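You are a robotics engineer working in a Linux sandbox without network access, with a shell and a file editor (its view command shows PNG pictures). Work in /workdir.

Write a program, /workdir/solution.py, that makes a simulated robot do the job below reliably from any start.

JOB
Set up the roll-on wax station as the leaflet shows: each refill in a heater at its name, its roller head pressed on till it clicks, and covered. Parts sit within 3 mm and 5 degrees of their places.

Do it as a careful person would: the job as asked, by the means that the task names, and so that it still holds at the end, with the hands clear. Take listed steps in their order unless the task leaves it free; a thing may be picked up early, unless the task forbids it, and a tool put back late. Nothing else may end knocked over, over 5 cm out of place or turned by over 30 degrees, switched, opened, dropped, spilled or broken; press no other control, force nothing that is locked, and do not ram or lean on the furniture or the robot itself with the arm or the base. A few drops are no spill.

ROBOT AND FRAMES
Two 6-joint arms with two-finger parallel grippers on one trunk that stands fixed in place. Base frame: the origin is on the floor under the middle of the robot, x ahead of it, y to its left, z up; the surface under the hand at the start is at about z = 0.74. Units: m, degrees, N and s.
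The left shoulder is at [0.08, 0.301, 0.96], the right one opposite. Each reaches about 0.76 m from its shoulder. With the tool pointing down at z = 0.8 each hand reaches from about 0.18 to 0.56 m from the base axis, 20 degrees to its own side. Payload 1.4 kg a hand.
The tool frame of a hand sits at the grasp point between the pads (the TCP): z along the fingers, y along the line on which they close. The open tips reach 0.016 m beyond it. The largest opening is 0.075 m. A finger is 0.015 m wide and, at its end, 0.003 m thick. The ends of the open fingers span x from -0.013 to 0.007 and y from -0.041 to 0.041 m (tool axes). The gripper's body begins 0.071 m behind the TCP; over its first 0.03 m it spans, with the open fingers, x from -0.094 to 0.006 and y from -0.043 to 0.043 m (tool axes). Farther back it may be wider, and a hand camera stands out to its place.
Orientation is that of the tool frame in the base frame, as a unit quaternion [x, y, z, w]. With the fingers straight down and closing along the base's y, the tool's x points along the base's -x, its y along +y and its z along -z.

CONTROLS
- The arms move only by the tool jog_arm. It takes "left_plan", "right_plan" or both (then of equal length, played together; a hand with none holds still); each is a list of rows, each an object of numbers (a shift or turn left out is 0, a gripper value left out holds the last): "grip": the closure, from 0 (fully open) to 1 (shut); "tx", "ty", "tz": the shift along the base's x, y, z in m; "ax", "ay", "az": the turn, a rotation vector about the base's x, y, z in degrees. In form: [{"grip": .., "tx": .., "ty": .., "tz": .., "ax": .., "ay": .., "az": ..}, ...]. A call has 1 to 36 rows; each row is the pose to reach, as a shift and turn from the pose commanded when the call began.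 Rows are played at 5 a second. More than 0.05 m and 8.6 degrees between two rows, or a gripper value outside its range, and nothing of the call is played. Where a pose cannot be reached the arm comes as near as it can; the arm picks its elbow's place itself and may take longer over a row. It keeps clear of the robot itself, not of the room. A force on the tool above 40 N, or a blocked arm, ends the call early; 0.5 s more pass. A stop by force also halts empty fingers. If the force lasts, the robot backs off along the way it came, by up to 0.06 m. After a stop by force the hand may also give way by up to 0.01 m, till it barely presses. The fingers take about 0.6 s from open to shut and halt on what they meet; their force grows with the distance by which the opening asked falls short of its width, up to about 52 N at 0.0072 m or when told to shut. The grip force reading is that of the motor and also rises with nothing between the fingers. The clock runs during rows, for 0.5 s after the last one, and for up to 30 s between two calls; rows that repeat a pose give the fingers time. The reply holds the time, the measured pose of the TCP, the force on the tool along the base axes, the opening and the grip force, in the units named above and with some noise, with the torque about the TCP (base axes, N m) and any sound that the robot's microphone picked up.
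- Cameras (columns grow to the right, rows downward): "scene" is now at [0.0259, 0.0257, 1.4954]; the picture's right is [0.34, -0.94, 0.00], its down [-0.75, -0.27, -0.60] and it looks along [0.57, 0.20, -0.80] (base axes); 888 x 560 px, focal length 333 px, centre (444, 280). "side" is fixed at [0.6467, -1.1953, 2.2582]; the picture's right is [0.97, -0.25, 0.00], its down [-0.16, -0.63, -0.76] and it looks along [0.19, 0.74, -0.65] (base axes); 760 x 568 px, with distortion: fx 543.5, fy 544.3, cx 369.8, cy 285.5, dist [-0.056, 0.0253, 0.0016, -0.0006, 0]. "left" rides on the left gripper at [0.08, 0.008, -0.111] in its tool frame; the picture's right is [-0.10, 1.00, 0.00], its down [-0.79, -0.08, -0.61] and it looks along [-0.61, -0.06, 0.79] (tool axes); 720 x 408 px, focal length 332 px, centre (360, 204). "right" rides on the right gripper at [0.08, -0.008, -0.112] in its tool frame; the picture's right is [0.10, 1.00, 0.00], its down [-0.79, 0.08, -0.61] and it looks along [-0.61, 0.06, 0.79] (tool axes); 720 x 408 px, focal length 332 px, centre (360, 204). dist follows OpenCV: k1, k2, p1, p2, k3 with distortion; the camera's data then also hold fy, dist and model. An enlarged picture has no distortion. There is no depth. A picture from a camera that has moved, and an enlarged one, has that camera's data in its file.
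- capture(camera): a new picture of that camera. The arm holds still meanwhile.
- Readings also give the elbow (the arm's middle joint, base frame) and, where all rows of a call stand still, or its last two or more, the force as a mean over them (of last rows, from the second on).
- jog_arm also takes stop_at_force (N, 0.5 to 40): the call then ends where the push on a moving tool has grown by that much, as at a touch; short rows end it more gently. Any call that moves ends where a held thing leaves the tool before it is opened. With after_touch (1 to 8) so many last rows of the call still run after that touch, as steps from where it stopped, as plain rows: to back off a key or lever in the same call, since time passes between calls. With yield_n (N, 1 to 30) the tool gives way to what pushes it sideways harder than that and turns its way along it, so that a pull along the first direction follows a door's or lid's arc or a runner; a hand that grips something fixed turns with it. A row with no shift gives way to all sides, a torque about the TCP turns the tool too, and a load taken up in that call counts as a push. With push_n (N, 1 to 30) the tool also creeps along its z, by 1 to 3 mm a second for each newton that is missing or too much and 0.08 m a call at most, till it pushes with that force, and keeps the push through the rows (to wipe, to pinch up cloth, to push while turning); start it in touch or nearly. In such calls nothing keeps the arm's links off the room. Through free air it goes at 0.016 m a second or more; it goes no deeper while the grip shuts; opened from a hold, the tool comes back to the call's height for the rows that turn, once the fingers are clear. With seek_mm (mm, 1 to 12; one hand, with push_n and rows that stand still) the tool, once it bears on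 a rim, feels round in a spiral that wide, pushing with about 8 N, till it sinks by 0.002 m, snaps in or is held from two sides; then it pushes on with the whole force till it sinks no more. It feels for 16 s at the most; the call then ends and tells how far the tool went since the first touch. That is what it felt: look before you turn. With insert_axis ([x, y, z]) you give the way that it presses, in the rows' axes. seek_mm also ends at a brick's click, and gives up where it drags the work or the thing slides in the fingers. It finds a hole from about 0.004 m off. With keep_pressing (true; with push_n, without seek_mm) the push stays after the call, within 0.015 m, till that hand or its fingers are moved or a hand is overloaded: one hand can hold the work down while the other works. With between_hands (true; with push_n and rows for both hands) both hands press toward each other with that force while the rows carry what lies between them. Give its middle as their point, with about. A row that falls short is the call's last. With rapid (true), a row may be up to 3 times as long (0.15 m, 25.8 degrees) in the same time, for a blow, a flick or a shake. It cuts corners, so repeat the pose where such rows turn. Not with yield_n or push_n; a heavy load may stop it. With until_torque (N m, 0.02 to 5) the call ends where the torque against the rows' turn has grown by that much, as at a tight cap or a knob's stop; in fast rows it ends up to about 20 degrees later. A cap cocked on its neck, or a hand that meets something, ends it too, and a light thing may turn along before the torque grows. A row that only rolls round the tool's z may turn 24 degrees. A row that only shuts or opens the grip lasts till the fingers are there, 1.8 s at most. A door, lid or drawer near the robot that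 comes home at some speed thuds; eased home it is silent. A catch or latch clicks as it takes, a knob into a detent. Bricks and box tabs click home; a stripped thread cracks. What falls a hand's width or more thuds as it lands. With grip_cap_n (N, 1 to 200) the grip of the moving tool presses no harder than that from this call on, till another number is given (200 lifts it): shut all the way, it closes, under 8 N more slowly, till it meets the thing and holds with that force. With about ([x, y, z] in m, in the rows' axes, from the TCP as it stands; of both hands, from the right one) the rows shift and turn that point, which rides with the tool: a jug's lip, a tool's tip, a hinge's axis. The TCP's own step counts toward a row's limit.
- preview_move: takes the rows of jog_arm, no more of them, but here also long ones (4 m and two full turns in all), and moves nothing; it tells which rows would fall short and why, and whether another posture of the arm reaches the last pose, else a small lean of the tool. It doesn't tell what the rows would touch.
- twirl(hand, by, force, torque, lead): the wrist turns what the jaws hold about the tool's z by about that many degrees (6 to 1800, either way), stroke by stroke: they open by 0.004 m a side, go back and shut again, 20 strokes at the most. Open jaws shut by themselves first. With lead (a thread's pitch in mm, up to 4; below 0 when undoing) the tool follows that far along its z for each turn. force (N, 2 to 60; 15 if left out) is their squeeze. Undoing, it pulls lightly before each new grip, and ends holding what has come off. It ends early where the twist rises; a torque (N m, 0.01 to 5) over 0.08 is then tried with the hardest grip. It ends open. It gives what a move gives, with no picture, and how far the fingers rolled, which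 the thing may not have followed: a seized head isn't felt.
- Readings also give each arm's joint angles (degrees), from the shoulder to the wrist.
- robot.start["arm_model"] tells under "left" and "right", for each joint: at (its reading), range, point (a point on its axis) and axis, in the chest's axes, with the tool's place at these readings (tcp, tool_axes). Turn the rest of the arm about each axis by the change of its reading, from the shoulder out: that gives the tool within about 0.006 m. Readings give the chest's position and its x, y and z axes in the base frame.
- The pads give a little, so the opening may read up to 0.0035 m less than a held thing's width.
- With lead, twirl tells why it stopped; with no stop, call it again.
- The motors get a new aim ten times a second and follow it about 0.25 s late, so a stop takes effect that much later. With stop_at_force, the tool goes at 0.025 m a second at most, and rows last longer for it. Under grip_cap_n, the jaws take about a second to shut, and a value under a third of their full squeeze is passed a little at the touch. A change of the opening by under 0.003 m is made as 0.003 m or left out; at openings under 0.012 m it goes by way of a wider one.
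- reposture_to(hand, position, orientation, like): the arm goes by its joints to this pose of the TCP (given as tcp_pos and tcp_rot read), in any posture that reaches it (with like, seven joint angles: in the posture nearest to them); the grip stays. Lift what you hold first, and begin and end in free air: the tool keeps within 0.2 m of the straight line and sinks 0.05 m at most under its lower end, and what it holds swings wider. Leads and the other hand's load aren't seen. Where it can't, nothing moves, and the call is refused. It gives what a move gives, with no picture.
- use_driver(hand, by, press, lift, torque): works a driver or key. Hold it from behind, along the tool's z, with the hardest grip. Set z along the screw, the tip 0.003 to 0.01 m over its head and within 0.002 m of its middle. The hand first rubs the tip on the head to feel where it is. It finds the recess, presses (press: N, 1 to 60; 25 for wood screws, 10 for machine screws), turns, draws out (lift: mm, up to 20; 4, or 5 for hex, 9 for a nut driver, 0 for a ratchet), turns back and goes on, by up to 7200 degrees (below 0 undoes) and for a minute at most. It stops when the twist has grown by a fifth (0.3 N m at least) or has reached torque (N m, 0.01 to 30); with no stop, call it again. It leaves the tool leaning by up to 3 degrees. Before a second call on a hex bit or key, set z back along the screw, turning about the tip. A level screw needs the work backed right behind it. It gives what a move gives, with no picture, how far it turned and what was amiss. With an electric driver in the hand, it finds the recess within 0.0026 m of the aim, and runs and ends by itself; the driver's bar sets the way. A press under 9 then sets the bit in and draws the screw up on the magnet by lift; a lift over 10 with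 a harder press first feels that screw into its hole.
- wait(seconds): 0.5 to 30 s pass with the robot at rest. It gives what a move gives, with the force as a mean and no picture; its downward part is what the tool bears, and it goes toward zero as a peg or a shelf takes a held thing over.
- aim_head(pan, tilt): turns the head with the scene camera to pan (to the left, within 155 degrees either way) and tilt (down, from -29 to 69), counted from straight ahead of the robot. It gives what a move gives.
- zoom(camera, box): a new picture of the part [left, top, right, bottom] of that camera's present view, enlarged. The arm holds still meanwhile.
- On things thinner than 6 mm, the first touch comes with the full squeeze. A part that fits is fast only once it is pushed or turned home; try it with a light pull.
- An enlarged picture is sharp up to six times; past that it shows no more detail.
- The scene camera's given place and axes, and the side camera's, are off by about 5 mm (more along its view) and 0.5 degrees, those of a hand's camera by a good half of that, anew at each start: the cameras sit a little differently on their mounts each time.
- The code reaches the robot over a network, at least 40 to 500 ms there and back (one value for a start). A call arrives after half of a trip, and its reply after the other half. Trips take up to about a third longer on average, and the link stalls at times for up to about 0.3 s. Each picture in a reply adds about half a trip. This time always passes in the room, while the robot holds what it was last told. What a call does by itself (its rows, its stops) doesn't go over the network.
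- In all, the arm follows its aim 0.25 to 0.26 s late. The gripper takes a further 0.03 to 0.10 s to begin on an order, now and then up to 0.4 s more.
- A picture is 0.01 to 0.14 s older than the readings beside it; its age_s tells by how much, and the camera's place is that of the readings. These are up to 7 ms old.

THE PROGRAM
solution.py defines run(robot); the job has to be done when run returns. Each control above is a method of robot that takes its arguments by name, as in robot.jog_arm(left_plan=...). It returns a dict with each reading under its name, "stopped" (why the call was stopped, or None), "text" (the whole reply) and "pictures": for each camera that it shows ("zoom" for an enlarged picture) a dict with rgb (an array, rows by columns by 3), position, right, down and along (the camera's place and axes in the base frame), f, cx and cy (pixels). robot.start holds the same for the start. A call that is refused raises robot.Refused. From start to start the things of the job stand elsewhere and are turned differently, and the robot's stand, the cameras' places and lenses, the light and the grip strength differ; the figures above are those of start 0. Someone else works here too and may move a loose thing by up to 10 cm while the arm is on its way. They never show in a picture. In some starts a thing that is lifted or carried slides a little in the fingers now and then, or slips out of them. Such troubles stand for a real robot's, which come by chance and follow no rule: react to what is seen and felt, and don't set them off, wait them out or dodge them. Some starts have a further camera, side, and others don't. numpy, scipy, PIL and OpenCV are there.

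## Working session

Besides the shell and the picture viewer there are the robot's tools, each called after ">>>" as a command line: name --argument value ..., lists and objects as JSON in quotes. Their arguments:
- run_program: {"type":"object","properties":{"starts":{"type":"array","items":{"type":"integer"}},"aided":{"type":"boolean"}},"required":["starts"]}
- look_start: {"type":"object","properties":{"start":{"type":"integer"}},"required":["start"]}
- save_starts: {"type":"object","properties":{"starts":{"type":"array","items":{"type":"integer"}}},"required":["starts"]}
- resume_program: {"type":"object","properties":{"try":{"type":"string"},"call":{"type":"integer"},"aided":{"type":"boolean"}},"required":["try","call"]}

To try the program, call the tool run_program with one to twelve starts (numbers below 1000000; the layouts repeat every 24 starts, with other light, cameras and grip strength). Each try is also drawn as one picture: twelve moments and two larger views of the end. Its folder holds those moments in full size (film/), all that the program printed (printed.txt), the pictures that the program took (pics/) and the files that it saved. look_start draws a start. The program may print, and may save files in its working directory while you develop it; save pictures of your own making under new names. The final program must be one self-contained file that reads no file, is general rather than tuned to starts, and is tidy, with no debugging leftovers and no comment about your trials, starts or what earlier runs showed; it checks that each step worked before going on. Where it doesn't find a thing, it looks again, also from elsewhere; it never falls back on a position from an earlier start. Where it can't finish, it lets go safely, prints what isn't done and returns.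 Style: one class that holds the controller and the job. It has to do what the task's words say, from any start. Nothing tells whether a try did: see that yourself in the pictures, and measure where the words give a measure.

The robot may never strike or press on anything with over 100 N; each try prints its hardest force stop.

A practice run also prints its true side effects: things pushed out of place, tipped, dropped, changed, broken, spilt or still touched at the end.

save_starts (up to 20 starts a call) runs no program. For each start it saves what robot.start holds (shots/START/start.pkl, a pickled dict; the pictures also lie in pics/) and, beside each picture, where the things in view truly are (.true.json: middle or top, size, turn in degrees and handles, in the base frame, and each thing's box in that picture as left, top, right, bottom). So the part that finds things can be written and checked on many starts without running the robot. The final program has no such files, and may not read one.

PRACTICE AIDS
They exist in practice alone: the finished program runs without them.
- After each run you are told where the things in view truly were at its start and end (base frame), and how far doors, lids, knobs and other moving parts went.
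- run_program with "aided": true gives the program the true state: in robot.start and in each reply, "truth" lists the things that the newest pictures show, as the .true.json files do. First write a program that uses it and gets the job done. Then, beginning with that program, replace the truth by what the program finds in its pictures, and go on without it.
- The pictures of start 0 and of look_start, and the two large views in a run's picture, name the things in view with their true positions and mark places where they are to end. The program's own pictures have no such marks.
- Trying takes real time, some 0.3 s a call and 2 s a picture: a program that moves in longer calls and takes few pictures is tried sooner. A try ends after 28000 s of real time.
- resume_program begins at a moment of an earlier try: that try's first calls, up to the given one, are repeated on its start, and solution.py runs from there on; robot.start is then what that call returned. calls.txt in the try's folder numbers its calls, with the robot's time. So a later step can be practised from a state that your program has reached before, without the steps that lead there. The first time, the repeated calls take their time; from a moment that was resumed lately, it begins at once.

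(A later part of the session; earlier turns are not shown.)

```bash
cd /workdir; cat src/h_job.py src/i_insert.py src/j_run.py
```

```text
    # Handling

    def go_above(self, arm, tools, **options):
        """Travels to the first of these poses that can be reached with room to spare, however open the fingers are."""
        self.park(self.other(arm))
        if arm.adrift:
            self.park(arm)
            with suppress(Setback):
                self.anchor(arm)
        joints, margin = self.solve(arm, np.array(tools))
        openings = [arm.opening] if arm.load else np.linspace(0, max(arm.opening, options["opening"]), 4)
        gaps = np.min([self.clearance(arm, joints, opening, self.obstacles()) for opening in openings], (0, 2))
        usable = np.flatnonzero((margin > radians(1)) & (gaps > 0))
        for choice in sorted(usable, key=lambda each: (gaps[each] < 0.008, gaps[each] < 0.02)):
            path = self.route(arm, joints[choice])
            if path is not None:
                return self.follow(arm, path, **options)
        raise Setback(f"the {arm.name} arm finds no free way")

    def watch(self, arm, *things):
        """Looks from where the hand is, and makes sure that it has its hold and that none of these things has gone."""
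        hold = arm.load and inv(PADS) @ arm.load.local
        picture = self.track(self.photograph(arm))
        if arm.load and norm(untwist(hold @ inv(arm.load.local) @ PADS) / np.repeat([0.012, radians(25)], 3)) > 1:
            arm.misses += 2
            raise Setback(f"the {arm.load.kind} has slid in the fingers")
        for thing in things:
            if thing.lost:
                raise Setback(f"the {thing.kind} is not where it was")
        return picture

    def oversee(self, arm, part):
        """Looks at a part near this arm's hand from the other one, which is parked in view of the dock."""
        if part is arm.load:
            self.loosen(part, self.wobble(part, arm, (0.4, 0.1, 0.4), (0.2, 1.5, 0.2)))
        return self.track(self.photograph(self.other(arm), part))

    def pick(self, step):
        arm, part = step.arm, step.part
        tool, opening = self.where(part) @ step.grasp, min(step.width + 0.018, OPENING)
        hovers = [pose(place=way * far) @ tool for far in (0.07, 0.09, 0.06, 0.05, 0.11)
                  for way in (unit(UP - tool[:3, 2]), UP)]
        self.go_above(arm, hovers, opening=OPENING, grip_cap_n=200)
        self.loosen(part, self.wobble(part, None, (1.5, 1.5, 0.5), (1, 1, 2)))
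        picture = self.watch(arm, part)
        self.reconsider(picture, part)
        self.glide(arm, [shift(0, 0, 0.022) @ self.where(part) @ step.grasp], opening=opening)
        part.lost = part not in picture.seen
        self.watch(arm, part)
        tool = self.where(part) @ step.grasp
        self.settle(arm, shift(0, 0, 0.022) @ tool, (2, 2, 8))
        self.glide(arm, [tool], step=0.007)
        self.watch(arm, part)
        self.settle(arm, self.where(part) @ step.grasp, (2.5, 2.5, 1.5))
        self.grip(arm, 0, look_up(GRIPS, part.kind).force)
        astray = untwist(inv(self.where(arm)) @ self.where(part) @ step.grasp)
        self.note("grasp", astray[:3] / MM, np.degrees(astray[3:]), arm.opening / MM)  #D
        if abs(arm.opening + 0.0015 - step.width) > 0.005 + 0.05 * step.skew:
            part.lost = True
            raise Setback(f"the fingers did not close on the {part.kind}")
        self.put(part, arm, twist(astray * [1, 0, 1, 0, 1, 0]) @ inv(step.grasp))
        self.loosen(part, self.wobble(part, arm, (1.5, 0.6, 1.5), (1, 1.2, 1)))
        self.loosen(part, self.wobble(part, arm, 0, np.degrees(step.skew) / 2, (step.grasp @ PADS)[:3, 3]))
        arm.load, arm.held_width, arm.misses = part, arm.opening - 0.03 * step.skew, 0
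        self.lift_clear(arm)
        self.watch(arm)

    def let_go(self, arm):
        """Takes the push off the hand, opens the fingers and draws them up clear of what they held."""
        clear = 0.05
        if arm.load:
            part = self.unload(arm)
            fingers = apply(self.where(arm), hand_balls(0)[:20, :3])
            clear = apply(part.local, part.shape.corners)[:, 2].max() - fingers[:, 2].min() + 0.03
        eased = arm.joints + np.clip(arm.command - arm.joints, -1.5 * FRICTION, 1.5 * FRICTION)
        self.play(arm, [eased] * 2, opening=arm.opening + 0.016)
        self.lift(arm, clear)

    def set_down(self, step):
        """Lowers the held part till it stands, lets it go and finds it anew. A spot where that fails is shunned."""
        arm, part = step.arm, step.part
        place = step.place @ step.flip
        self.shunned.append(apply(place, part.shape.middle[None])[0, :2])
        self.go_above(arm, [shift(0, 0, far) @ place @ inv(part.local) for far in (0.05, 0.035)])
        self.watch(arm)
        tool = shift(0, 0, -MM) @ place @ inv(part.local)
        self.glide(arm, [shift(0, 0, 0.018) @ tool])
        self.glide(arm, [tool], step=0.002)
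        if norm(offset(self.where(arm), tool)[:3]) < 0.02:
            self.settle(arm, tool, (9, 9, 3), tries=1)
        self.let_go(arm)
        self.shunned.clear()
        self.forget(part)
        self.search([part.kind], place[:3, 3])

    def bear(self, arm, tools, forces, point):
        """Leads the tool through these poses; the soft joints turn their head start into the forces at its point."""
        joints = self.solve(arm, tools)[0]
        links = frames(joints)
        give = 1 / STIFFNESS + arm.error[6:12]
        path = joints + give * torques(links, links[-1][..., :3, :] @ np.r_[point, 1], forces)
        return self.follow(arm, path[1:], path[0])

    def insert(self, step, seat):
        """Leads the held part to its seat, trying corner after corner, and lets it go there."""
        arm, part, how = step.arm, step.part, seat.how

        def tools(poses):
            return self.where(seat.parent) @ seat.local @ poses @ step.flip @ inv(part.local)

        def upright(height):
            return tools(shift(0, 0, np.array(height) * MM))

        self.go_above(arm, upright(how.depth + np.array([35, 25, 18])))
        self.watch(arm, seat.parent)
        self.oversee(arm, part)
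        self.foot("hover", part, seat, step)  #D
        ways, tried = [entry(seat.parent.kind, corner) for corner in CORNERS], np.zeros(len(CORNERS))
        heights = []
        for _ in range(3):
            boxes = self.obstacles([seat.parent])
            costs = tried + [self.strain(arm, tools(way.poses), arm.opening, boxes, True).max() for way in ways]
            if np.isinf(costs.min()):
                raise Setback(f"there is no room to lead the {part.kind} in")
            way = ways[costs.argmin()]
            tried[costs.argmin()] += 1.5
            self.glide(arm, [tools(shift(0, 0, 2 * MM) @ way.poses[0])])
            self.watch(arm, seat.parent)
            self.oversee(arm, part)
            self.settle(arm, tools(way.poses[0]), (1.2, 1.2, 5), part.local[:3, 3])
            self.foot(f"ready {costs} {way.poses[0][:2, 2] * 57}", part, seat, step)  #D
            self.bear(arm, tools(way.poses), way.forces @ self.where(seat.parent)[:3, :3].T, part.local[:3, 3])
            if how.push:
                forces = np.interp(np.arange(12), [0, 5, 8, 11], [2, how.push, how.push, 2])
                self.bear(arm, upright([0] * 12), np.outer(-forces, UP), part.local[:3, 3])
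            self.foot("blind", part, seat, step)  #D
            if seat.parent.parent:
                self.covariance += self.tipping(seat.parent)
            self.watch(arm)
            self.oversee(arm, part)
            self.foot("straight", part, seat, step)  #D
            heights.append(self.astray(part, seat)[2])
            if heights[-1] < how.entered:
                break
            self.lift(arm, (how.depth + 16 - heights[-1]) * MM)
            self.straighten()
            self.oversee(arm, part)
        else:
            if part.kind == "cover" and min(heights) > how.depth + 4.5:
                self.turn_over(part)
            raise Setback(f"the {part.kind} does not go in")
        if not how.push:
            self.glide(arm, [upright(how.drop - 2)], step=0.008)
            self.foot("down", part, seat, step)  #D
        self.let_go(arm)

    def turn_over(self, cover):
        """A cover that stays on top of the roller is not open below: takes another of its faces for the open one."""
        self.cover_turns += 1
        self.put(cover, cover.parent, cover.local @ cover.shape.lookalikes[self.cover_turns % 2])
        self.loosen(cover, self.wobble(cover, cover.parent, 1, 1.5))

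    def astray(self, part, seat):
        """How far the part's middle is from where it belongs, in mm along the seat's axes."""
        place = inv(self.where(seat.parent) @ seat.local) @ self.where(part)
        return (apply(place, part.shape.middle[None])[0] - part.shape.middle) / MM

    def upright_pose(self, head):
        """The pose of a head that may be cocked, set upright about the top of its roller."""
        top = shift(0, 0, 0.029)
        return pose((self.where(head.parent) @ head.home)[:3, :3], (self.where(head) @ top)[:3, 3]) @ inv(top)

    def best_pressings(self, head):
        """For both arms, the cost of each way to press on the head, its force and the direction of that."""
        place = self.upright_pose(head)
        tools = place @ pressings()
        directions = unit(np.clip(pressings()[:, :3, 2] * (0.2, 0.2, 0), -0.1, 0.1) - UP) @ place[:3, :3].T
        forces = np.array([strength(self.solve(arm, tools)[0], FINGERTIP, directions) for arm in self.arms])
        costs = [self.strain(arm, tools, ASTRIDE, self.obstacles([head]))
                 + self.strain(arm, shift(0, 0, 0.015) @ tools, ASTRIDE, []) for arm in self.arms]
        costs += 0.5 * np.maximum(FIRM_PUSH - forces, 0) + 2 * np.arccos(-tools[:, 2, 2].clip(-1, 1)) ** 2
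        return costs + 3 * tools[:, 2, 1] ** 2, np.minimum(forces, FIRM_PUSH), directions

    def press(self, head, seat):
        """Presses a head that sits on the neck with the fingertips, ever harder till it clicks or they slide."""
        costs, forces, directions = self.best_pressings(head)
        costs += seat.pressed
        hand, way = np.unravel_index(costs.argmin(), costs.shape)
        if np.isinf(costs.min()):
            raise Setback(f"no hand gets at the {head.kind}")
        arm, pressing = self.arms[hand], pressings()[way]
        self.note("pressing", arm.name, costs.min(), forces[hand, way], np.degrees(np.arccos(-pressing[2, 2])), np.degrees(np.arcsin(pressing[2, 1])))  #D
        seat.pressed = seat.pressed + np.outer([each is arm for each in self.arms],
                                               np.exp(-(offset(pressings(), pressing) ** 2).sum(1) / 0.03))

        def tool(height):
            return shift(0, 0, height * MM) @ self.upright_pose(head) @ pressing

        def push(first, last):
            each = np.linspace(first, last, 4)[[0, 1, 2, 3, 3, 3]]
            self.bear(arm, np.array([tool(-1)] * 6), np.outer(each, directions[way]), FINGERTIP)
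            self.note("   push %.0f" % last, (inv(tool(0)) @ self.where(arm))[:3, 3] / MM, np.degrees(arm.command - arm.joints), arm.opening / MM, self.truth_of(head))  #D

        self.go_above(arm, [tool(far) for far in (35, 25, 15)], opening=ASTRIDE, grip_cap_n=200)
        self.watch(arm, head)
        self.glide(arm, [tool(8)])
        self.watch(arm, head)
        self.settle(arm, tool(6), (1.2, 1.2, 4), FINGERTIP)
        self.note("   ready", (inv(tool(0)) @ self.where(arm))[:3, 3] / MM)  #D
        self.glide(arm, [tool(-1)], step=0.003)
        force = 0
        while force < forces[hand, way] and (force < 12 or not self.clicked):
            last, force = force, min(force + 4, forces[hand, way])
            push(last, force)
            if norm((inv(tool(0)) @ self.where(arm))[:3, 3] * (1, 1, 0.6)) > 0.0095:
                break
        push(force, 0)
        self.lift(arm, 0.04)

    # The job

    def seat_in(self, bay):
        """The next place to fill in a bay, or None if it is full."""
        stack = self.stacks[bay]
        if len(stack) == len(STACKS[bay]):
            return None
        kind = STACKS[bay][len(stack)]
        parent, spot = (stack[-1], (0, 0)) if stack else (self.find("dock")[0], (BAYS[bay] * MM, 6 * MM))
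        how = look_up(FITS, parent.kind)
        seat = self.seats.setdefault((bay, kind), Record(bay=bay, kind=kind, how=how, local=shift(*spot, how.seat * MM),
                                                         penalty=0, pressed=0, detours=0, setbacks=0, delay=0))
        seat.parent = parent
        return seat

    def open_seat(self):
        """The next place to fill: layer by layer and the far bay first, unless the near bay's part would bar it.

        A place whose part cannot be had for now lets the others go first.
        """
        bays = sorted(range(3), key=lambda each: -self.find("dock")[0].local[0, 0] * BAYS[each])
        far, _, near = seats = [self.seat_in(bay) for bay in bays]
        seat = min(filter(None, seats), key=lambda each: len(self.stacks[each.bay]) + each.delay, default=None)
        if far and not far.delay and seat is near:
            home = self.where(seat.parent) @ seat.local
            boxes = [(home @ frame, half) for frame, half in SHAPES[KINDS[seat.kind][0]].boxes]
            if self.last_grasps(far, boxes).min() > self.last_grasps(far).min() + 3:
                return far
        return seat

    def inspect(self, thing, arm=None, wanted=lambda: True):
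        """Looks closely at a thing, from up to three sides till it is as wanted. Tells whether it was seen."""
        middle, earlier, seen = apply(self.where(thing), thing.shape.middle[None])[0], [], False
        arm = arm or self.lookout(middle)
        self.park(self.other(arm))
        for slant in (45, 30, 45):
            if any(self.aim(arm, middle, reach + norm(thing.shape.half), earlier, slant) for reach in (0.24, 0.32)):
                self.track(self.photograph(arm))
                seen |= thing in self.track(self.photograph(arm, thing)).seen
                if seen and wanted():
                    break
        thing.lost = not seen
        return seen

    def sits(self, part, seat, arm, height):
        """Looks whether a part that no hand touches is over its seat, and less than that height above it."""
        def as_wanted():
            astray = self.astray(part, seat)
            self.note("   sits?", astray, np.degrees(part.local[:2, 2]), self.truth_of(part))  #D
            return norm(astray[:2]) < 5 and -4 < astray[2] < height and norm(part.local[:2, 2]) < radians(8)

        self.loosen(part, self.wobble(part, part, (1, 1, 3), 2))
        return (part in self.oversee(arm, part).seen and as_wanted()
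                or self.inspect(part, arm, as_wanted) and as_wanted())

    def confirm(self, part, seat, arm, flip=np.eye(4)):
        """Makes sure that a part that has left the hand is home, and presses a head; else it counts as loose again."""
        part.home = seat.local @ flip
        self.straighten()
        self.put(part, seat.parent, part.home @ shift(0, 0, 0.003 * ("head" in part.kind)))
        done = self.sits(part, seat, arm, seat.how.placed)
        if done and "head" in part.kind:
            for _ in range(3):
                try:
                    self.press(part, seat)
                except Setback:
                    self.note("PRESS TROUBLE", sys.exc_info()[1], loud=True)  #D
                    self.recover()
                done = self.clicked or self.sits(part, seat, arm, 0.7)
                if done or part.lost:
                    break
        if not done:
            self.detach(part)
            raise Setback(f"the {part.kind} does not sit in its place")
        part.lost = False
        self.stacks[seat.bay].append(part)

    def refresh(self):
        """Finds again what was not where it had been."""
        dock = self.find("dock")[0]
        self.straighten()
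        if any(thing.lost for thing in sum(self.stacks, [dock])):
            self.searching = True
            if not self.inspect(dock):
                self.follow_dock(dock)
            self.searching = False
        for stack in self.stacks:
            while stack and stack[-1].lost and not self.inspect(stack[-1]):
                self.detach(stack.pop())
            for part in stack:
                part.lost = False
        for thing in list(self.things):
            if thing.lost and thing.parent is None and thing in self.things:
                self.forget(thing)
                self.search([thing.kind] * (thing.kind not in FITTINGS), thing.local[:3, 3])

    def advance(self, seat):
        """Takes one part one step toward the seat."""
        self.clicked = False
        if not self.at_hand(seat.kind):
            if seat.setbacks % 2 == 0:
                self.things.append(self.new_thing(seat.kind))
                return self.confirm(self.things[-1], seat, self.arms[0])
            self.search([seat.kind])
            if not self.at_hand(seat.kind):
                seat.delay += 1
                raise Setback(f"no {seat.kind} is to be found")
        step = self.plan(self.at_hand(seat.kind), seat)
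        alike = np.outer([arm is step.arm for arm in self.arms], np.exp(-grasp_distances(seat.kind, step.grasp) ** 2))
        try:
            if not step.arm.load:
                self.pick(step)
        except Setback:
            step.part.penalty = step.part.penalty + alike
            raise
        if not step.final:
            seat.detours += 1
            return self.set_down(step)
        seat.penalty = seat.penalty + alike + alike[:, grasps(seat.kind).twins]
        step.arm.misses += 1
        try:
            self.insert(step, seat)
        except Setback as trouble:
            self.note("TROUBLE", trouble, loud=True)  #D
            if self.clicked and step.arm.load:
                self.let_go(step.arm)
            if step.arm.load or norm(self.astray(step.part, seat)[:2]) > 15:
                raise trouble
            self.recover()
        self.confirm(step.part, seat, step.arm, step.flip)

    def at_hand(self, kind):
        """The part that a hand holds, or else the loose parts of this kind."""
        return [arm.load for arm in self.arms if arm.load] or [part for part in self.find(kind) if not part.parent]

    def recover(self):
        """Brings the hands clear after a setback."""
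        self.searching = False
        for arm in self.arms:
            with suppress(Setback):
                if arm.load:
                    self.lift_clear(arm)
                elif abs(arm.joints - arm.rest).max() > radians(6):
                    self.let_go(arm)

    def put_away(self, arm):
        """Sets down what the hand holds, wherever there is room."""
        part = arm.load
        if part:
            places, _, oddness = self.stagings(part)
            costs = self.table_grasps(part, places) + oddness
            step = len(places) and self.cheapest(part, self.first_grasps(part), costs, places, False)
            if not step or np.isinf(step.cost):
                raise Setback(f"there is no room to set the {part.kind} down")
            self.set_down(step)

    def assemble(self):
        """Fills seat after seat, and looks the stacks over at the end."""
        checked = False
        for _ in range(MOST_STEPS):
            seat = None
            try:
                self.refresh()
                seat = self.open_seat()
                if not any(arm.load and not (seat and arm.load.kind == seat.kind) for arm in self.arms):
                    if seat:
                        checked = False
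                        self.advance(seat)
                    elif checked:
                        return
                    else:
                        checked = all([self.inspect(stack[-1]) for stack in self.stacks])
                else:
                    self.put_away(self.arms[self.arms[0].load is None])
            except Setback as trouble:
                self.note("SETBACK", trouble, loud=True)  #D
                self.recover()
                if seat:
                    seat.setbacks += 1
                    if seat.setbacks > MOST_SETBACKS:
                        raise
        raise Setback("too many steps went wrong")

    def run(self):
        try:
            self.survey()
            self.assemble()
        except Setback as trouble:
            print(f"Stopped, since {trouble}.")
        for arm in self.arms:
            for action in [self.put_away] * 4 + [self.park]:
                with suppress(Setback):
                    action(arm)
        for stack, kinds in zip(self.stacks, STACKS):
            if len(stack) < len(kinds):
                print(f"Not done at the {kinds[1].split()[0]} bay: {', '.join(kinds[len(stack):])}.")


def run(robot):
    WaxStation(robot).run()
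```

```bash
cd /workdir; cat src/a_geometry.py src/c_shapes.py
```

```text
"""Sets up the roll-on wax station in the leaflet's order: sleeves, refills, roller heads, covers.

The hand cameras match edge models of the parts. A Kalman filter turns the matches into the places of
the parts and into corrections for the soft arms. Lengths are in metres, model drawings in millimetres.
"""
from contextlib import suppress
from functools import lru_cache
from types import SimpleNamespace as Record

import cv2
import numpy as np
from numpy import radians
from numpy.linalg import inv, norm
from scipy.spatial import ConvexHull
from scipy.spatial.transform import Rotation

MM = 0.001
TABLE = 0.74
UP = np.array([0.0, 0.0, 1.0])
MOST_STEPS = 70     # for the whole job
MOST_SETBACKS = 7   # for one part
AWKWARD = 6         # the cost of a grasp from which a skewed pinch is worth a thought
FIRM_PUSH = 28      # N, the hardest push on a roller head
ASTRIDE = 0.006     # the opening with which the fingertips press on a roller


# Rigid motions as 4 x 4 matrices; leading array dimensions broadcast.

def pose(rotation=np.eye(3), place=(0, 0, 0)):
    rotation, place = np.asarray(rotation), np.asarray(place, float)
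    out = np.zeros(np.broadcast_shapes(rotation.shape[:-2], place.shape[:-1]) + (4, 4))
    out[..., :3, :3], out[..., :3, 3], out[..., 3, 3] = rotation, place, 1
    return out


def shift(x, y, z):
    return pose(place=np.stack(np.broadcast_arrays(x, y, z), -1))


def turn(axis, angle):
    angle = np.asarray(angle, float)
    out = np.zeros(angle.shape + (4, 4))
    i, j = (axis + 1) % 3, (axis + 2) % 3
    out[..., 3, 3] = out[..., axis, axis] = 1
    out[..., i, i] = out[..., j, j] = np.cos(angle)
    out[..., j, i], out[..., i, j] = np.sin(angle), -np.sin(angle)
    return out


def twist(motion):
    """The pose of a shift and a rotation vector."""
    motion = np.asarray(motion, float)
    rotation = Rotation.from_rotvec(motion[..., 3:].reshape(-1, 3)).as_matrix()
    return pose(rotation.reshape(motion.shape[:-1] + (3, 3)), motion[..., :3])


def untwist(frame):
    vector = Rotation.from_matrix(frame[..., :3, :3].reshape(-1, 3, 3)).as_rotvec()
    return np.concatenate([frame[..., :3, 3], vector.reshape(frame.shape[:-2] + (3,))], -1)


def offset(frame, origin):
    """The shift and the turn, in base axes, that lead from origin to frame."""
    rotation = frame[..., :3, :3] @ origin[..., :3, :3].swapaxes(-1, -2)
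    return untwist(pose(rotation, frame[..., :3, 3] - origin[..., :3, 3]))


def between(start, end, share):
    motion = twist(np.asarray(share)[..., None] * offset(end, start))
    return pose(motion[..., :3, :3] @ start[:3, :3], start[:3, 3] + motion[..., :3, 3])


def adjoint(frame):
    rotation = frame[:3, :3]
    return np.block([[rotation, np.cross(frame[:3, 3], rotation.T).T], [np.zeros((3, 3)), rotation]])


def apply(frame, points):
    return points @ frame[..., :3, :3].swapaxes(-1, -2) + frame[..., None, :3, 3]


def unit(vectors):
    return vectors / (norm(vectors, axis=-1, keepdims=True) + 1e-12)


def spread(length, angle):
    """Covariance of a pose from its standard deviations in mm and degrees."""
    return np.diag(np.r_[np.ones(3) * length * MM, np.ones(3) * radians(angle)] ** 2)


# The things, drawn as convex solids and flat marks. Each stands on the middle of its foot.

def ring(length, width, radius, z, x=0, y=0, facets=3):
    """A rounded rectangle at the height z."""
    angle = (np.arange(4)[:, None] + np.linspace(0, 1, facets + 1 if radius else 1)) * np.pi / 2
    signs = np.array([[[1], [-1], [-1], [1]], [[1], [1], [-1], [-1]]])
    return np.stack([x + signs[0] * (length / 2 - radius) + radius * np.cos(angle),
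                     y + signs[1] * (width / 2 - radius) + radius * np.sin(angle), z + 0 * angle], -1).reshape(-1, 3)


def disc(radius, z, x=0, y=0, facets=16):
    angle = np.arange(facets) * 2 * np.pi / facets
    return np.stack([x + radius * np.cos(angle), y + radius * np.sin(angle), z + 0 * angle], -1)


def facing(outline):
    return unit(np.cross(outline - outline.mean(0), np.roll(outline, -1, 0) - outline).sum(0))


def solid_edges(rings):
    """Start, end and the two faces' normals of each edge of the solid that the rings span."""
    here = np.array(rings, float)
    ahead = np.roll(here, -1, 1)
    walls = unit(np.cross(ahead[1:] - here[:-1], here[1:] - ahead[:-1]))
    foot, top = (np.broadcast_to(normal, here[:1].shape) for normal in (-facing(here[0]), facing(here[-1])))
    faces = np.concatenate([foot, walls, top])
    return np.concatenate([np.stack([here, ahead, faces[:-1], faces[1:]], 2).reshape(-1, 4, 3),
                           np.stack([here[:-1], here[1:], walls, np.roll(walls, 1, 1)], 2).reshape(-1, 4, 3)])


def mark_edges(outline):
    normal = np.broadcast_to(facing(outline), outline.shape)
    return np.stack([outline, np.roll(outline, -1, 0), normal, normal], 1)


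def hull(corners):
    return np.unique(ConvexHull(corners).equations.round(6), axis=0)


def box(low, high):
    low, high = np.array(low, float), np.array(high, float)
    return pose(place=(low + high) / 2), (high - low) / 2


def model(solids, marks=(), step=2.0, rests=((0, 0),), rolls=(), boxes=None, clarity=0.85, roughness=0.2):
    """Edge points, hulls and bounds of a thing.

    Rests are the (axis, angle) of the ways it can lie, rolls the turns about x after which it looks nearly the same,
    clarity is the share of its edges that a camera makes out, and roughness how far these may be off the drawing.
    """
    edges = np.concatenate([solid_edges(solid) for solid in solids] + [mark_edges(mark) for mark in marks])
    run = edges[:, 1] - edges[:, 0]
    counts = np.maximum(np.round(norm(run, axis=1) / step), norm(run, axis=1) > 0.5).astype(int)
    edge = np.repeat(np.arange(len(edges)), counts)
    along = np.concatenate([(np.arange(count) + 0.5) / count for count in counts if count])
    normals = edges[edge, 2:]
    bend = (normals[:, 0] * normals[:, 1]).sum(1)
    pieces = [np.reshape(solid, (-1, 3)) * MM for solid in solids]
    corners = np.vstack(pieces)
    frame, half = box(corners.min(0), corners.max(0))
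    grid = np.reshape(np.meshgrid(*[np.linspace(-size, size, int(size / 0.012) + 2) for size in half]), (3, -1)).T
    lying = [turn(2, radians(yaw)) @ turn(axis, radians(angle)) for axis, angle in rests
             for yaw in np.arange(0, 360 if angle % 180 else 180, 7.5)]
    return Record(points=(edges[edge, 0] + along[:, None] * run[edge]) * MM, tangents=unit(run)[edge], normals=normals,
                  sharp=(bend < 0.6) | (edge >= len(edges) - sum(map(len, marks))), step=step * MM,
                  hulls=[hull(piece) for piece in pieces], corners=corners, middle=frame[:3, 3], half=half,
                  boxes=boxes or [box(piece.min(0), piece.max(0)) for piece in pieces], skin=frame[:3, 3] + grid,
                  lying=np.array(lying), clarity=clarity, roughness=roughness,
                  lookalikes=[frame @ turn(0, radians(roll)) @ inv(frame) for roll in rolls])


def leaning(shape, place):
    """The angle by which a thing at this place leans out of the nearest way to lie."""
    rests, up = shape.lying[:, 2, :3], place[2, :3]
    return np.arccos(min((abs(rests[:, :2]) @ abs(up[:2]) + rests[:, 2] * up[2]).max(), 1))


def resting(shape, spots, ways):
    """The poses of a thing that is put on each of these spots, turned in each of these ways."""
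    ways = shift(0, 0, -apply(ways, shape.corners - shape.middle)[..., 2].min(1)) @ ways @ pose(place=-shape.middle)
    return np.reshape([pose(place=spot) @ ways for spot in spots], (-1, 4, 4))


def on_both_faces(outline):
    """Stands an outline that was drawn flat on the two wide faces, at its z from the middle."""
    return [outline[:, [0, 2, 1]] * [-side, side, 1] for side in (1, -1)]


def head_model(top, roller, clarity=0.85):
    return model([[ring(48.6, 24.6, 2.3, z) for z in (0, 8.2)], [ring(49.2, 25.1, 2.3, z) for z in (8.2, 11.4)],
                  [ring(length, 16.3, 0, z) for length, z in ((40.6, 11.4), (40.6, 16.9), (top, 23.6))],
                  [disc(5.5, x, 0, 24.4)[:, [2, 0, 1]] for x in (-roller / 2, roller / 2)]],
                 [ring(37, 16, 0, 0)[::-1]], 1.2, ((0, 0), (0, 108), (0, 126), (0, 143), (1, 90)), clarity=clarity)


@lru_cache(64)
def finger_model(opening):
    """The two fingers in the tool's frame, and the hulls behind which they and their rails hide things."""
    half = opening / MM / 2
    shape = model([[ring(5.9 - edge, thickness, 0, z, (5.9 + edge) / 2, side * (half + thickness / 2))
                    for z, edge, thickness in ((-11.6, -26.4, 7.5), (14.3, -3.5, 2.8))] for side in (1, -1)], step=1.0)
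    real = shape.points[:, 2] > -11.5 * MM
    shape.points, shape.tangents, shape.normals = shape.points[real], shape.tangents[real], shape.normals[real]
    shape.sharp = np.zeros(real.sum(), bool)
    outline = ((15, -4, 3.5), (-50, -92, 28), (-70, -92, 28))
    shape.hulls = []
    shape.screens = [hull(np.array([(x, side * (half + y), z) for z, edge, thickness in outline for x in (edge, 7)
                                    for y in (0, thickness)]) * MM) for side in (1, -1)]
    shape.screens.append(hull(np.vstack([ring(102, 150, 0, z, -42) for z in (-59, -100)]) * MM))
    return shape


BAYS = (-85, 0, 85)
ANY_SIDE = ((0, 0), (0, 90), (1, 90), (0, 180))
LEANING = np.array([turn(2, radians(yaw)) @ turn(0, radians(lean)) @ turn(2, radians(roll))
                    for yaw in range(0, 360, 8) for lean in range(20, 170, 20) for roll in range(0, 180, 30)])
SHEET = shift(0, 0, 0.002) @ turn(0, radians(63))
SHAPES = {
    "dock": model([[ring(260, 96, 12, z, facets=6) for z in (0, 38)]],
                  [ring(60.5, 36.5, 0, 38, x, 6) for x in BAYS] + [disc(5.5, 38, x - 25, -30, 8) for x in BAYS],
                  3.0),
    "board": model([[ring(270, 230, 0, z) for z in (0, 8)]], step=5.0,
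                   boxes=[box((-0.135, -0.115, -0.05), (0.135, 0.115, 0.008))]),
    "leaflet": model([[apply(SHEET, ring(420, 297, 0, z, 0, 148.5)) for z in (-2, 0)]], step=6.0, roughness=3,
                     boxes=[(SHEET @ shift(0, 0.1485, -0.06), np.array([0.21, 0.1485, 0.06]))]),
    "sleeve": model([[ring(59, 35, 5.8, z, facets=4) for z in (0, 100)]],
                    [ring(50.2, 26.2, 0, 100)] + on_both_faces(ring(13.4, 44, 2.3, 17.5, 0, 59.6, 2))
                    + on_both_faces(ring(44, 5.7, 0, 17.5, 0, 90)), rests=ANY_SIDE, rolls=[180]),
    "refill": model([[ring(49 - 2 * cut, 25 - 2 * cut, 2.5 - cut / 2, z)
                      for cut, z in ((0, 0), (0, 109.4), (0.7, 111.1), (2.4, 111.8))],
                     [ring(36, 15, 1.3, z) for z in (111.8, 118.6)]], rests=ANY_SIDE[:3]),
    "wide head": head_model(39.7, 36, 0.77),
    "medium head": head_model(28, 24),
    "narrow head": head_model(16.6, 12),
    "cover": model([[ring(49, 25, 2.6, z) for z in (0, 23.7)]], [ring(41.5, 17.3, 0, 0)[::-1]], 1.5,
                   rests=ANY_SIDE[::2], rolls=[90, 180, 270]),
}

# Name: shape, how many there are, and the colour as redness and yellowness (None: white).
KINDS = {
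    "dock": ("dock", 1, None),
    "leaflet": ("leaflet", 1, None),
    "board": ("board", 2, (-0.065, -0.07)),
    "honey refill": ("refill", 1, (0.25, 0.6)),
    "rose refill": ("refill", 1, (0.34, 0.0)),
    "aloe refill": ("refill", 1, (-0.3, 0.08)),
    "sleeve": ("sleeve", 3, None),
    "medium head": ("medium head", 1, (0.3, -0.33)),
    "narrow head": ("narrow head", 1, (-0.72, -0.32)),
    "cover": ("cover", 3, (0.08, -0.03)),
    "wide head": ("wide head", 1, None),
}

# The large things, with the x, y and turns within which they are looked for.
FITTINGS = {
    "dock": Record(x=(0.3, 0.72), y=(-0.4, 0.4), yaw=(0, 360)),
    "leaflet": Record(x=(0.58, 0.85), y=(-0.45, 0.45), yaw=(-125, -55)),
    "board": Record(x=(0.3, 0.72), y=(-0.6, 0.6), yaw=(0, 180)),
}

# What makes a match believable: how well the picture backs the model's edges, the share of these that is in view,
# how much better it backs them than lines beside them, and how many edge points that amounts to.
PROOF = {
    "dock": Record(support=0.88, shown=0.75, contrast=-1, merit=0),
    "leaflet": Record(support=0.8, shown=0.45, contrast=-1, merit=0),
    "board": Record(support=0.72, shown=0.5, contrast=-1, merit=0),
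    "sleeve": Record(support=0.78, shown=0.7, contrast=0.33, merit=48),
    "refill": Record(support=0.78, shown=0.7, contrast=0.33, merit=30),
    "wide head": Record(support=0.78, shown=0.7, contrast=0.33, merit=68),
    "head": Record(support=0.76, shown=0.7, contrast=0.3, merit=40),
    "cover": Record(support=0.78, shown=0.7, contrast=0.33, merit=20),
}

# For each shape of part: the heights in mm where the pads may go, their force in N, and the turns about its x in
# degrees after which it can be laid down.
GRIPS = {
    "sleeve": Record(heights=(84, 50, 16), force=25, rolls=[90]),
    "refill": Record(heights=(102, 60), force=25, rolls=[90]),
    "head": Record(heights=[9.5], force=30, rolls=[108]),
    "cover": Record(heights=[17], force=20, rolls=[90, 180]),
}

# How the next part is fitted to each thing, in mm, degrees and N.
#   seat, depth: its foot's height on the thing, and how far it slides in
#   mouth, sense: the opening, and whether the part goes into it (1) or has it (-1)
#   lean, aside, sweep, side: how it leans, how far from the middle it lands, how far and how hard it is then drawn
#   stages: the axes along which it is drawn, and how deep it is led meanwhile
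#   push, drop: how hard it is then pressed, or else from how far above its seat it is let go
#   entered, placed: how far above its seat it may be once it has found the opening, and once it has been let go
FITS = {
    "dock": Record(seat=14, depth=24, mouth=(60.5, 36.5), sense=1, lean=(5, 8), aside=5, sweep=3, side=1.5,
                   stages=[((1, 1), 7)], push=0, drop=2, entered=20.5, placed=4),
    "sleeve": Record(seat=12, depth=88, mouth=(50.2, 26.2), sense=1, lean=(5, 9), aside=3, sweep=6, side=1.0,
                     stages=[((1, 1), 7)], push=0, drop=10, entered=84.5, placed=4),
    "refill": Record(seat=111.8, depth=7, mouth=(37, 16), sense=-1, lean=(5, 11), aside=3, sweep=10, side=1.3,
                     stages=[((1, 1), 7)], push=8, drop=0, entered=5.5, placed=6),
    "wide head": Record(seat=11.4, depth=12, mouth=(41.5, 17.3), sense=-1, lean=(6, 10), aside=(1.5, 2.5), sweep=12,
                        side=2, stages=[((1, 1), 9)], push=5, drop=0, entered=2.5, placed=2.2),
    "head": Record(seat=11.4, depth=12, mouth=(41.5, 17.3), sense=-1, lean=(5, 10), aside=3, sweep=(8, 12),
                   side=(1, 2), stages=[((0, 1), 7), ((1, 0), 12)], push=5, drop=0, entered=2.5, placed=2.2),
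}
CORNERS = ((1, 1), (-1, -1), (1, -1), (-1, 1))
STACKS = (("sleeve", "honey refill", "wide head", "cover"), ("sleeve", "rose refill", "medium head", "cover"),
          ("sleeve", "aloe refill", "narrow head", "cover"))
TABLE_TOP = box((0.2, -1, 0), (1.2, 1, TABLE))
ROOM = [box((-0.3, -0.6, 0.6), (0.19, 0.6, 0.895)), box((0.25, -1, 1.38), (1.2, 1, 1.5))]
UNSEEN_PARTS = box((0.24, -0.7, TABLE), (0.8, 0.7, 0.88))
UNSEEN_LEAFLET = shift(0.66, 0, TABLE) @ turn(1, radians(-63)) @ shift(0.15, 0, -0.06), np.array([0.15, 0.6, 0.06])


def look_up(table, kind):
    return table.get(kind) or table[kind.split()[-1]]


@lru_cache(16)
def grasps(kind):
    """Tool poses in the part's frame, their widths, and for each the grasp that is its twin by a half turn."""
    shape, heights = SHAPES[KINDS[kind][0]], np.array(look_up(GRIPS, kind).heights) * MM
    quarter, height, tilt = np.reshape(np.meshgrid(np.arange(4), heights, radians(np.arange(-180, 180, 5)),
                                                   indexing="ij"), (3, -1))
    if shape.lookalikes:
        height = np.where(np.cos(tilt) < -0.45, 2 * shape.middle[2] - height, height)
    tools = shift(0, 0, height) @ turn(2, quarter * np.pi / 2) @ turn(1, -tilt) @ DOWN @ inv(PADS)
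    widths = 2 * shape.half[1 - quarter.astype(int) % 2]
    return Record(tools=tools, widths=widths, twins=np.roll(np.arange(len(tools)), len(tools) // 2))


@lru_cache(16)
def pinches(kind):
    """Grasps that sit askew on the part by up to 30 degrees, with their widths and skews."""
    shape, holds, hand = SHAPES[KINDS[kind][0]], grasps(kind), hand_balls(OPENING)
    yaw, lean, back = np.reshape(np.meshgrid(*[radians(np.arange(-24, 25, 8))] * 2, [0, 0.007]), (3, -1, 1))
    tools = holds.tools[::3] @ PADS @ turn(2, yaw) @ turn(0, lean) @ inv(PADS) @ shift(0, 0, -back)
    skews, widths = np.broadcast_arrays(np.hypot(yaw, lean), holds.widths[::3])
    tips = (tools @ shift(MM, np.array([0.47 * widths, -0.47 * widths]), 0.012))[..., :3, 3]
    usable = (np.sort(abs(tips - shape.middle) - shape.half) < [0, -0.003, 0]).all((0, -1)) & (skews < radians(30))
    usable[usable] = gaps_to(shape.boxes, apply(tools[usable], hand[:, :3]), hand[:, 3]).min(1) > 0.0035
    return Record(tools=tools[usable], widths=(widths + 0.035 * skews).round(2)[usable], skews=skews[usable])


def grasp_distances(kind, tool):
    """How unlike each of the grasps is to this tool pose in the part's frame; 1 is a clearly different one."""
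    return norm(offset(grasps(kind).tools, tool) / np.repeat([0.02, radians(15)], 3), axis=1)


@lru_cache(64)
def entry(below, corner):
    """Poses over its seat on the thing below, and the forces, that lead a part in by one corner.

    Leaning, it is set into the opening, drawn to that corner, righted and drawn back to the middle.
    """
    how, corner = look_up(FITS, below), np.array(corner)
    rows = [dict(depth=-10, aside=np.full(2, how.aside), lean=np.array(how.lean), side=np.zeros(2), down=0)]

    def ramp(count, **goal):
        last = rows[-1]
        rows.extend({key: value + (goal.get(key, value) - value) * share for key, value in last.items()}
                    for share in np.arange(1, count + 1) / count)

    ramp(3, depth=1)
    ramp(2, depth=3, down=1.5)
    for axes, depth in how.stages:
        axes, now = np.array(axes), rows[-1]
        ramp(8, depth=depth - 3, aside=np.where(axes, np.negative(how.sweep), now["aside"]), side=axes * how.side)
        ramp(7, depth=depth, lean=now["lean"] * (1 - axes))
        ramp(7, aside=now["aside"] * (1 - axes), side=0, down=2.2)
    depth, aside, lean, side, down = (np.array([row[key] for row in rows]) for key in rows[0])
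    pivot, lean = shift(*(corner * how.mouth / 2 * MM), 0), radians(lean * corner)
    places = shift(*(-how.sense * aside * corner * MM).T, (how.depth - depth) * MM)
    return Record(poses=places @ pivot @ turn(0, -lean[:, 1]) @ turn(1, lean[:, 0]) @ inv(pivot),
                  forces=np.c_[how.sense * side * corner, -down])


@lru_cache(1)
def pressings():
    """Tool poses in a head's frame with the fingertips astride its roller."""
    half, across, along = np.reshape(np.meshgrid([0, np.pi], radians(np.arange(-30, 31, 5)),
                                                 radians(np.arange(-45, 46, 5))), (3, -1))
    return (shift(0, 0, 0.029) @ turn(2, half) @ turn(0, across) @ turn(1, -along) @ DOWN
            @ shift(-0.004 * np.sign(along), 0, 0) @ pose(place=-FINGERTIP))
```

```bash
cd /workdir; cat dev/tail.py; cat dev/mk.py; cat dev/ld.py; cat dev/ed.py; ls runs | tail -15; cat /tmp/c.py
```

```text
# ---- development harness
import pickle, time, traceback, os, sys
np.set_printoptions(precision=1, suppress=True, linewidth=220)
def _kind(n):
    for k in ('dock','sleeve','cover','board','leaflet'):
        if k in n and 'gift' not in n: return k
    for k in ('wide','medium','narrow'):
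        if k in n: return k+' head'
    if 'refill' in n: return n.split()[0]+' refill'
DROPS=[]
if os.path.exists('/workdir/dev/drops.py') and 'start' in os.getcwd(): DROPS=eval(open('/workdir/dev/drops.py').read()).get(int(os.getcwd().split('start')[-1].split('_')[0]),[])
class Dev(WaxStation):
    calls=0;clock=0;last=None;log=None
    def note(self,*a,loud=False):
        line='[%d %.0fs] '%(self.calls,self.clock)+' '.join('%.1f'%x if isinstance(x,float) else str(x) for x in a)
        if loud or not Dev.log: print(line,flush=True)
        if Dev.log: Dev.log.write(line+'\n');Dev.log.flush()
    def call(self,control,**k):
        r=super().call(control,**k);self.calls+=1;self.clock=r.get('clock',0)
        if r['stopped']: self.note('STOP',r['stopped'][:110],loud=True)
        snd=[l for l in r['text'].split('\n') if any(w in l for w in('sound','click','thud','short','heard'))]
        if snd: self.note('TEXT',snd,{k:v for k,v in r.items() if 'heard' in k})
        return r
    def play(self,arm,commands,opening=None,**o):
        who=[f.name for f in traceback.extract_stack(limit=5)]
        if arm.load and 'go_above' in who and len(commands)>8:
            hit=[x for x in DROPS if x[0] in arm.load.kind and x[2] in who]
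            if hit:
                DROPS.remove(hit[0]);n=max(1,int(len(commands)*hit[0][1]));self.note('PRACTICE DROP',hit[0],loud=True)
                super().play(arm,commands[:n],opening=arm.opening+.012);super().play(arm,[arm.command]*3,opening=0)
        return super().play(arm,commands,opening,**o)
    def pick(self,step):
        super().pick(step);part,arm=step.part,step.arm;foot=self.where(part)[:3,3]
        if step.skew: self.note('PINCHED',np.degrees(step.skew),step.width/MM,arm.opening/MM,untwist(inv(PADS)@part.local@step.grasp@PADS)*np.repeat([1000,57],3),self.truth_of(part),loud=True)
        for x in [x for x in DROPS if x[0] in part.kind and x[2]=='dock' and step.final][:1]:
            DROPS.remove(x);dock=self.find('dock')[0];dock.local=shift(*x[1][:2],0)@dock.local@turn(2,radians(x[1][2]));self.note('PRACTICE DOCK SHIFT',x,loud=True)
        hit=[x for x in DROPS if x[0] in part.kind and x[2]=='tip' and norm((foot-arm.base[:3,3])[:2])>x[3] and self.where(part)[2,2]>.9]
        if hit:
            DROPS.remove(hit[0]);radial=unit((foot-arm.base[:3,3])*[1,1,0])
            self.glide(arm,[pose(place=foot-.03*UP)@twist(np.r_[0,0,0,radial*radians(hit[0][1])])@pose(place=-foot)@self.where(arm)])
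            self.unload(arm);self.grip(arm,OPENING);self.lift(arm,.08);part.lost=True;raise Setback('PRACTICE TIP')
    def played(self,arm,path,r):
        n=arm.name
        if Dev.log: pickle.dump(dict(n=self.calls,arm=n,path=path,q=arm.joints,load=arm.load and arm.load.kind,F=r[n+'_ft_force'],T=r[n+'_torque'],mean=r.get(n+'_mean force'),stopped=r['stopped'],who=[f.name for f in traceback.extract_stack(limit=6)][:-2],t=r['clock']),open('plays.pkl','ab'))
    def photograph(self,arm,thing=None):
        self.flush();p=super().photograph(arm,thing);self.calls+=1;p.n=self.calls;p.data=self.robot.picture;p.tried=[];p.fits=[];self.last=p
        if Dev.log: self.save('pic',dict(data=p.data,arm=arm.name,neutral=p.neutral,truth=self.robot.truth_now))
        return p
    def fit(self,picture,thing,slack=0,leeway=None):
        f=super().fit(picture,thing,slack,leeway)
        if f and leeway is None: picture.tried.append((thing,f))
        return f
    def accept(self,picture,thing,fit):
        super().accept(picture,thing,fit);picture.fits.append((thing,fit))
    def flush(self):
        p=self.last;self.last=None
        if p is None or not Dev.log: return
        os.makedirs('ov',exist_ok=True);cv2.imwrite('ov/%04d.jpg'%p.n,self.overlay(p)[...,::-1])
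        Dev.log.write('      pic %d %s: '%(p.n,p.arm.name)+'; '.join('%s%s %.2f/%.2f/%.1f'%('+' if any(f is g for _,g in p.fits) else '',t.kind[:4],f.support,f.shown,f.surprise) for t,f in p.tried+[x for x in p.fits if not any(x[1] is y[1] for y in p.tried)] if f.shown>.25)+'\n')
        pickle.dump(dict(n=p.n,arm=p.arm.name,q=p.state[0],cmd=p.state[1],load=p.state[2],mount=p.arm.mount,truth=p.state[3],fits=[(t.kind,f.view,f.doubt,f.support,f.shown,held) for (t,f),held in zip(p.fits,[t.kind==p.state[2] for t,f in p.fits])]),open('fits.pkl','ab'))
    def overlay(self,p):
        im=p.data['rgb'].copy();ok=[t for t,f in p.fits]
        for t,f in p.fits+list({id(t):(t,f) for t,f in p.tried if not any(t is u for u in ok)}.values()):
            good=any(t is u for u in ok)
            for q,e in zip(f.pixels,f.each): cv2.circle(im,(int(q[0]*16),int(q[1]*16)),9,((0,255,0) if good else (255,255,0)) if e>.5 else (255,0,0),-1,cv2.LINE_AA,4)
            if not good: cv2.putText(im,'%s %.2f %.2f %.1f'%(t.kind[:6],f.support,f.shown,f.surprise),tuple(f.pixels.mean(0).astype(int).tolist()),0,.4,(255,255,0))
        return im
    def truth_of(self,part):
        c=apply(self.where(part),part.shape.middle[None])[0];T=[t for t in self.robot.truth_now if _kind(t['name'])==part.kind]
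        if not T: return ''
        t=min(T,key=lambda t:norm(c-t['centre']));return 'T%s y%.0f t%.0f'%(t['centre'],t['yaw'],t['tilt'])
    def foot(self,tag,part,seat,step):
        f=untwist(inv(self.where(seat.parent)@seat.local)@self.where(part)@step.flip);arm=step.arm
        self.note('  ',tag,f[:3]/MM,np.degrees(f[3:]),'lag',np.degrees(arm.command-arm.joints),self.truth_of(part))
    def survey(self):
        super().survey();self.note('survey: missing',[k for k in KINDS if self.missing(k)],'cpu',time.process_time())
    def save(self,folder='st',extra=None):
        if not Dev.log: return
        if extra: p=self.last;p.state=(p.arm.joints.copy(),p.arm.command.copy(),p.arm.load and p.arm.load.kind,extra['truth'])
        else: self.flush()
        os.makedirs(folder,exist_ok=True);d={k:v for k,v in self.__dict__.items() if k not in('robot','last','run','survey','calibrate_mount')};d['extra']=extra
        sh={id(v):k for k,v in SHAPES.items()}
        class P(pickle.Pickler):
            def persistent_id(s,o): return sh.get(id(o))
        P(open(folder+'/%04d.pkl'%self.calls,'wb')).dump(d)
    def restore(self,path):
        class U(pickle.Unpickler):
            def persistent_load(s,k): return SHAPES[k]
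        self.__dict__.update(U(open(path,'rb')).load())
        for a in self.arms:
            if len(a.error)==30: a.error=np.insert(a.error,24,[0,0,0]);a.slots=np.insert(a.slots,24,self.new_slots(np.eye(3)*9e-8))
    def plan(self,parts,seat):
        self.save();s=super().plan(parts,seat)
        self.note('plan',s.part.kind,np.round(self.where(s.part)[:3,3]*100),'up %.1f'%self.where(s.part)[2,2],s.arm.name,'FINAL' if s.final else 'stage %s'%np.round(s.place[:3,3]*100),'cost %.1f w%.0f'%(s.cost,s.width*1000),
            'tilt pick %.0f put %.0f'%tuple(np.degrees(np.arccos(-np.clip((P@s.grasp)[2,2],-1,1)))*-np.sign((P@s.grasp)[2,0]) for P in(self.where(s.part),s.place@s.flip)));return s
class Tap:
    def __init__(s,r): s.r=r;s.start=r.start;s.Refused=r.Refused;s.truth_now=[]
    def __getattr__(s,k):
        f=getattr(s.r,k)
        def g(**a):
            r=f(**a);s.truth_now=r.get('truth') or s.truth_now
            if r.get('pictures'): s.picture=list(r['pictures'].values())[-1]
            return r
        return g
def run(robot):
    tap=Tap(robot);Dev.log=open('log.txt','w')
    if robot.start.get('clock',1)>0 and open('/workdir/dev/resume.txt').read().startswith('fresh'):
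        tap.start=pickle.load(open(open('/workdir/dev/resume.txt').read().split()[1],'rb'));d=Dev(tap);d.call('wait',seconds=.5)
        for a in d.arms: a.command=a.joints.copy()
        for a in d.arms: o=a.opening;a.opening=.075;d.calibrate_mount(a);a.opening=o;a.adrift=True;d.anchor(a)
        d.calibrate_mount=lambda a:None
    elif robot.start.get('clock',1)>0:
        how=open('/workdir/dev/resume.txt').read().split();d=Dev.__new__(Dev);d.robot=tap;d.restore(how[0]);d.survey=lambda:None;exec(open('/workdir/dev/patch_old.py').read(),globals());patch(d)
        if len(how)>1: d.run=lambda:exec(open(how[1]).read(),dict(globals(),d=d))
    else: d=Dev(tap)
    try: d.run()
    except Exception: d.note(traceback.format_exc(limit=-3)[-400:],loud=True)
    d.flush();d.note('end',[len(s) for s in d.stacks],'cpu',time.process_time(),loud=True)
import glob,sys,re
src=''.join(open(f).read() for f in sorted(glob.glob('/workdir/src/*.py')))
clean=''.join(l for l in src.splitlines(True) if not l.rstrip().endswith('#D'))
open('/workdir/dev/wax.py','w').write(clean)
open('/workdir/solution.py','w').write(clean if 'final' in sys.argv else src+open('/workdir/dev/tail.py').read())
compile(clean,'wax','exec');print(clean.count('\n'),'lines')
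import sys,pickle,time,glob,json;sys.path.insert(0,'/workdir/dev')
import os;exec(open(os.environ.get('SOL','/workdir/solution.py')).read())
from show import mont
def load(run,n=None):
    d=Dev.__new__(Dev);f=sorted(glob.glob(f'/workdir/runs/{run}/st/*.pkl'))[-1] if n is None else f'/workdir/runs/{run}/st/{n:04d}.pkl'
    d.restore(f);d.save=lambda:None;return d

def loadpic(run,n):
    d=Dev.__new__(Dev);d.restore(f'/workdir/runs/{run}/pic/{n:04d}.pkl');e=d.extra;d.save=lambda *a,**k:None
    p=make_picture(e['data']);p.arm=[a for a in d.arms if a.name==e['arm']][0];p.neutral=e['neutral'];p.seen=[];p.thorough=False;p.tried=[];p.fits=[];p.data=e['data'];p.n=n
    d.robot=Record(truth_now=e['truth']);return d,p
def plays(run):
    f=open(f'/workdir/runs/{run}/plays.pkl','rb');o=[]
    while True:
        try:o.append(pickle.load(f))
        except EOFError:return o
kind_of=_kind
def fitlog(run):
    F=[];f=open(f'/workdir/runs/{run}/fits.pkl','rb')
    while True:
        try:F.append(pickle.load(f))
        except EOFError:return F
import os;os.chdir('/workdir/src')
def sub(f,a,b,n=1):
    s=open(f).read();assert s.count(a)>=1,(f,a);open(f,'w').write(s.replace(a,b) if n==0 else s.replace(a,b,n))
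def cut(f,a,b,new):
    s=open(f).read();i=s.index(a);j=s.index(b,i) if b else len(s);open(f,'w').write(s[:i]+new+s[j:])
058_start104
058_start105
058_start106
059_start101
061_start101
061_start113
061_start12
061_start125
062_start101
063_start107
063_start114
063_start115
063_start116
063_start118
063_start119
__name__='x'
exec(open('/workdir/dev/hold.py').read())
import glob,os
r,w=setup(115);arm=w.arms[0];run='063_start115'
names=sorted((os.path.basename(p)[:-4] for p in glob.glob(f'/workdir/runs/{run}/pics/*.png') if '/000' not in p),key=lambda n:int(n.split('_')[0]))
Q=list(names)
def nxt(**k):
    n=Q.pop(0);d=data(run,n);r.n=n;return {'pictures':{'left':d,'right':d,'zoom':d}}
r.capture=r.zoom=nxt
w.park=lambda a:None;w.aim=lambda *a,**k:True
oi,of=w.identify,w.fit
def ident(p,t,places,colour):
    F=[]
    def fit(*a,**k):
        f=of(*a,**k);F.append(f);return f
    w.fit=fit;b=oi(p,t,places,colour);w.fit=of
    if t.kind=='cover' and b:
        c=w.where(p.arm.camera);g=lambda f:'up%.2f s%.2f m%.0f z%.1f'%((c@f.view)[2,2],f.support,f.merit,f.surprise)
        print(r.n,(c@b.view@shift(0,0,.012))[:3,3].round(3),'BEST',g(b),'|',' ; '.join(g(f) for f in F[-7:] if f))
    return b
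w.identify=ident
w.discover(w.meet_dock(arm),FITTINGS)
while 'left' in Q[0]:
    w.look(arm,FITTINGS if 'left' in Q[1] else KINDS);print('after look',Q[0],[(t.local[:3,3].round(2).tolist(),t.local[2,2].round(1)) for t in w.find('cover')])
    while 'zoom' in Q[0]:Q.pop(0)
```

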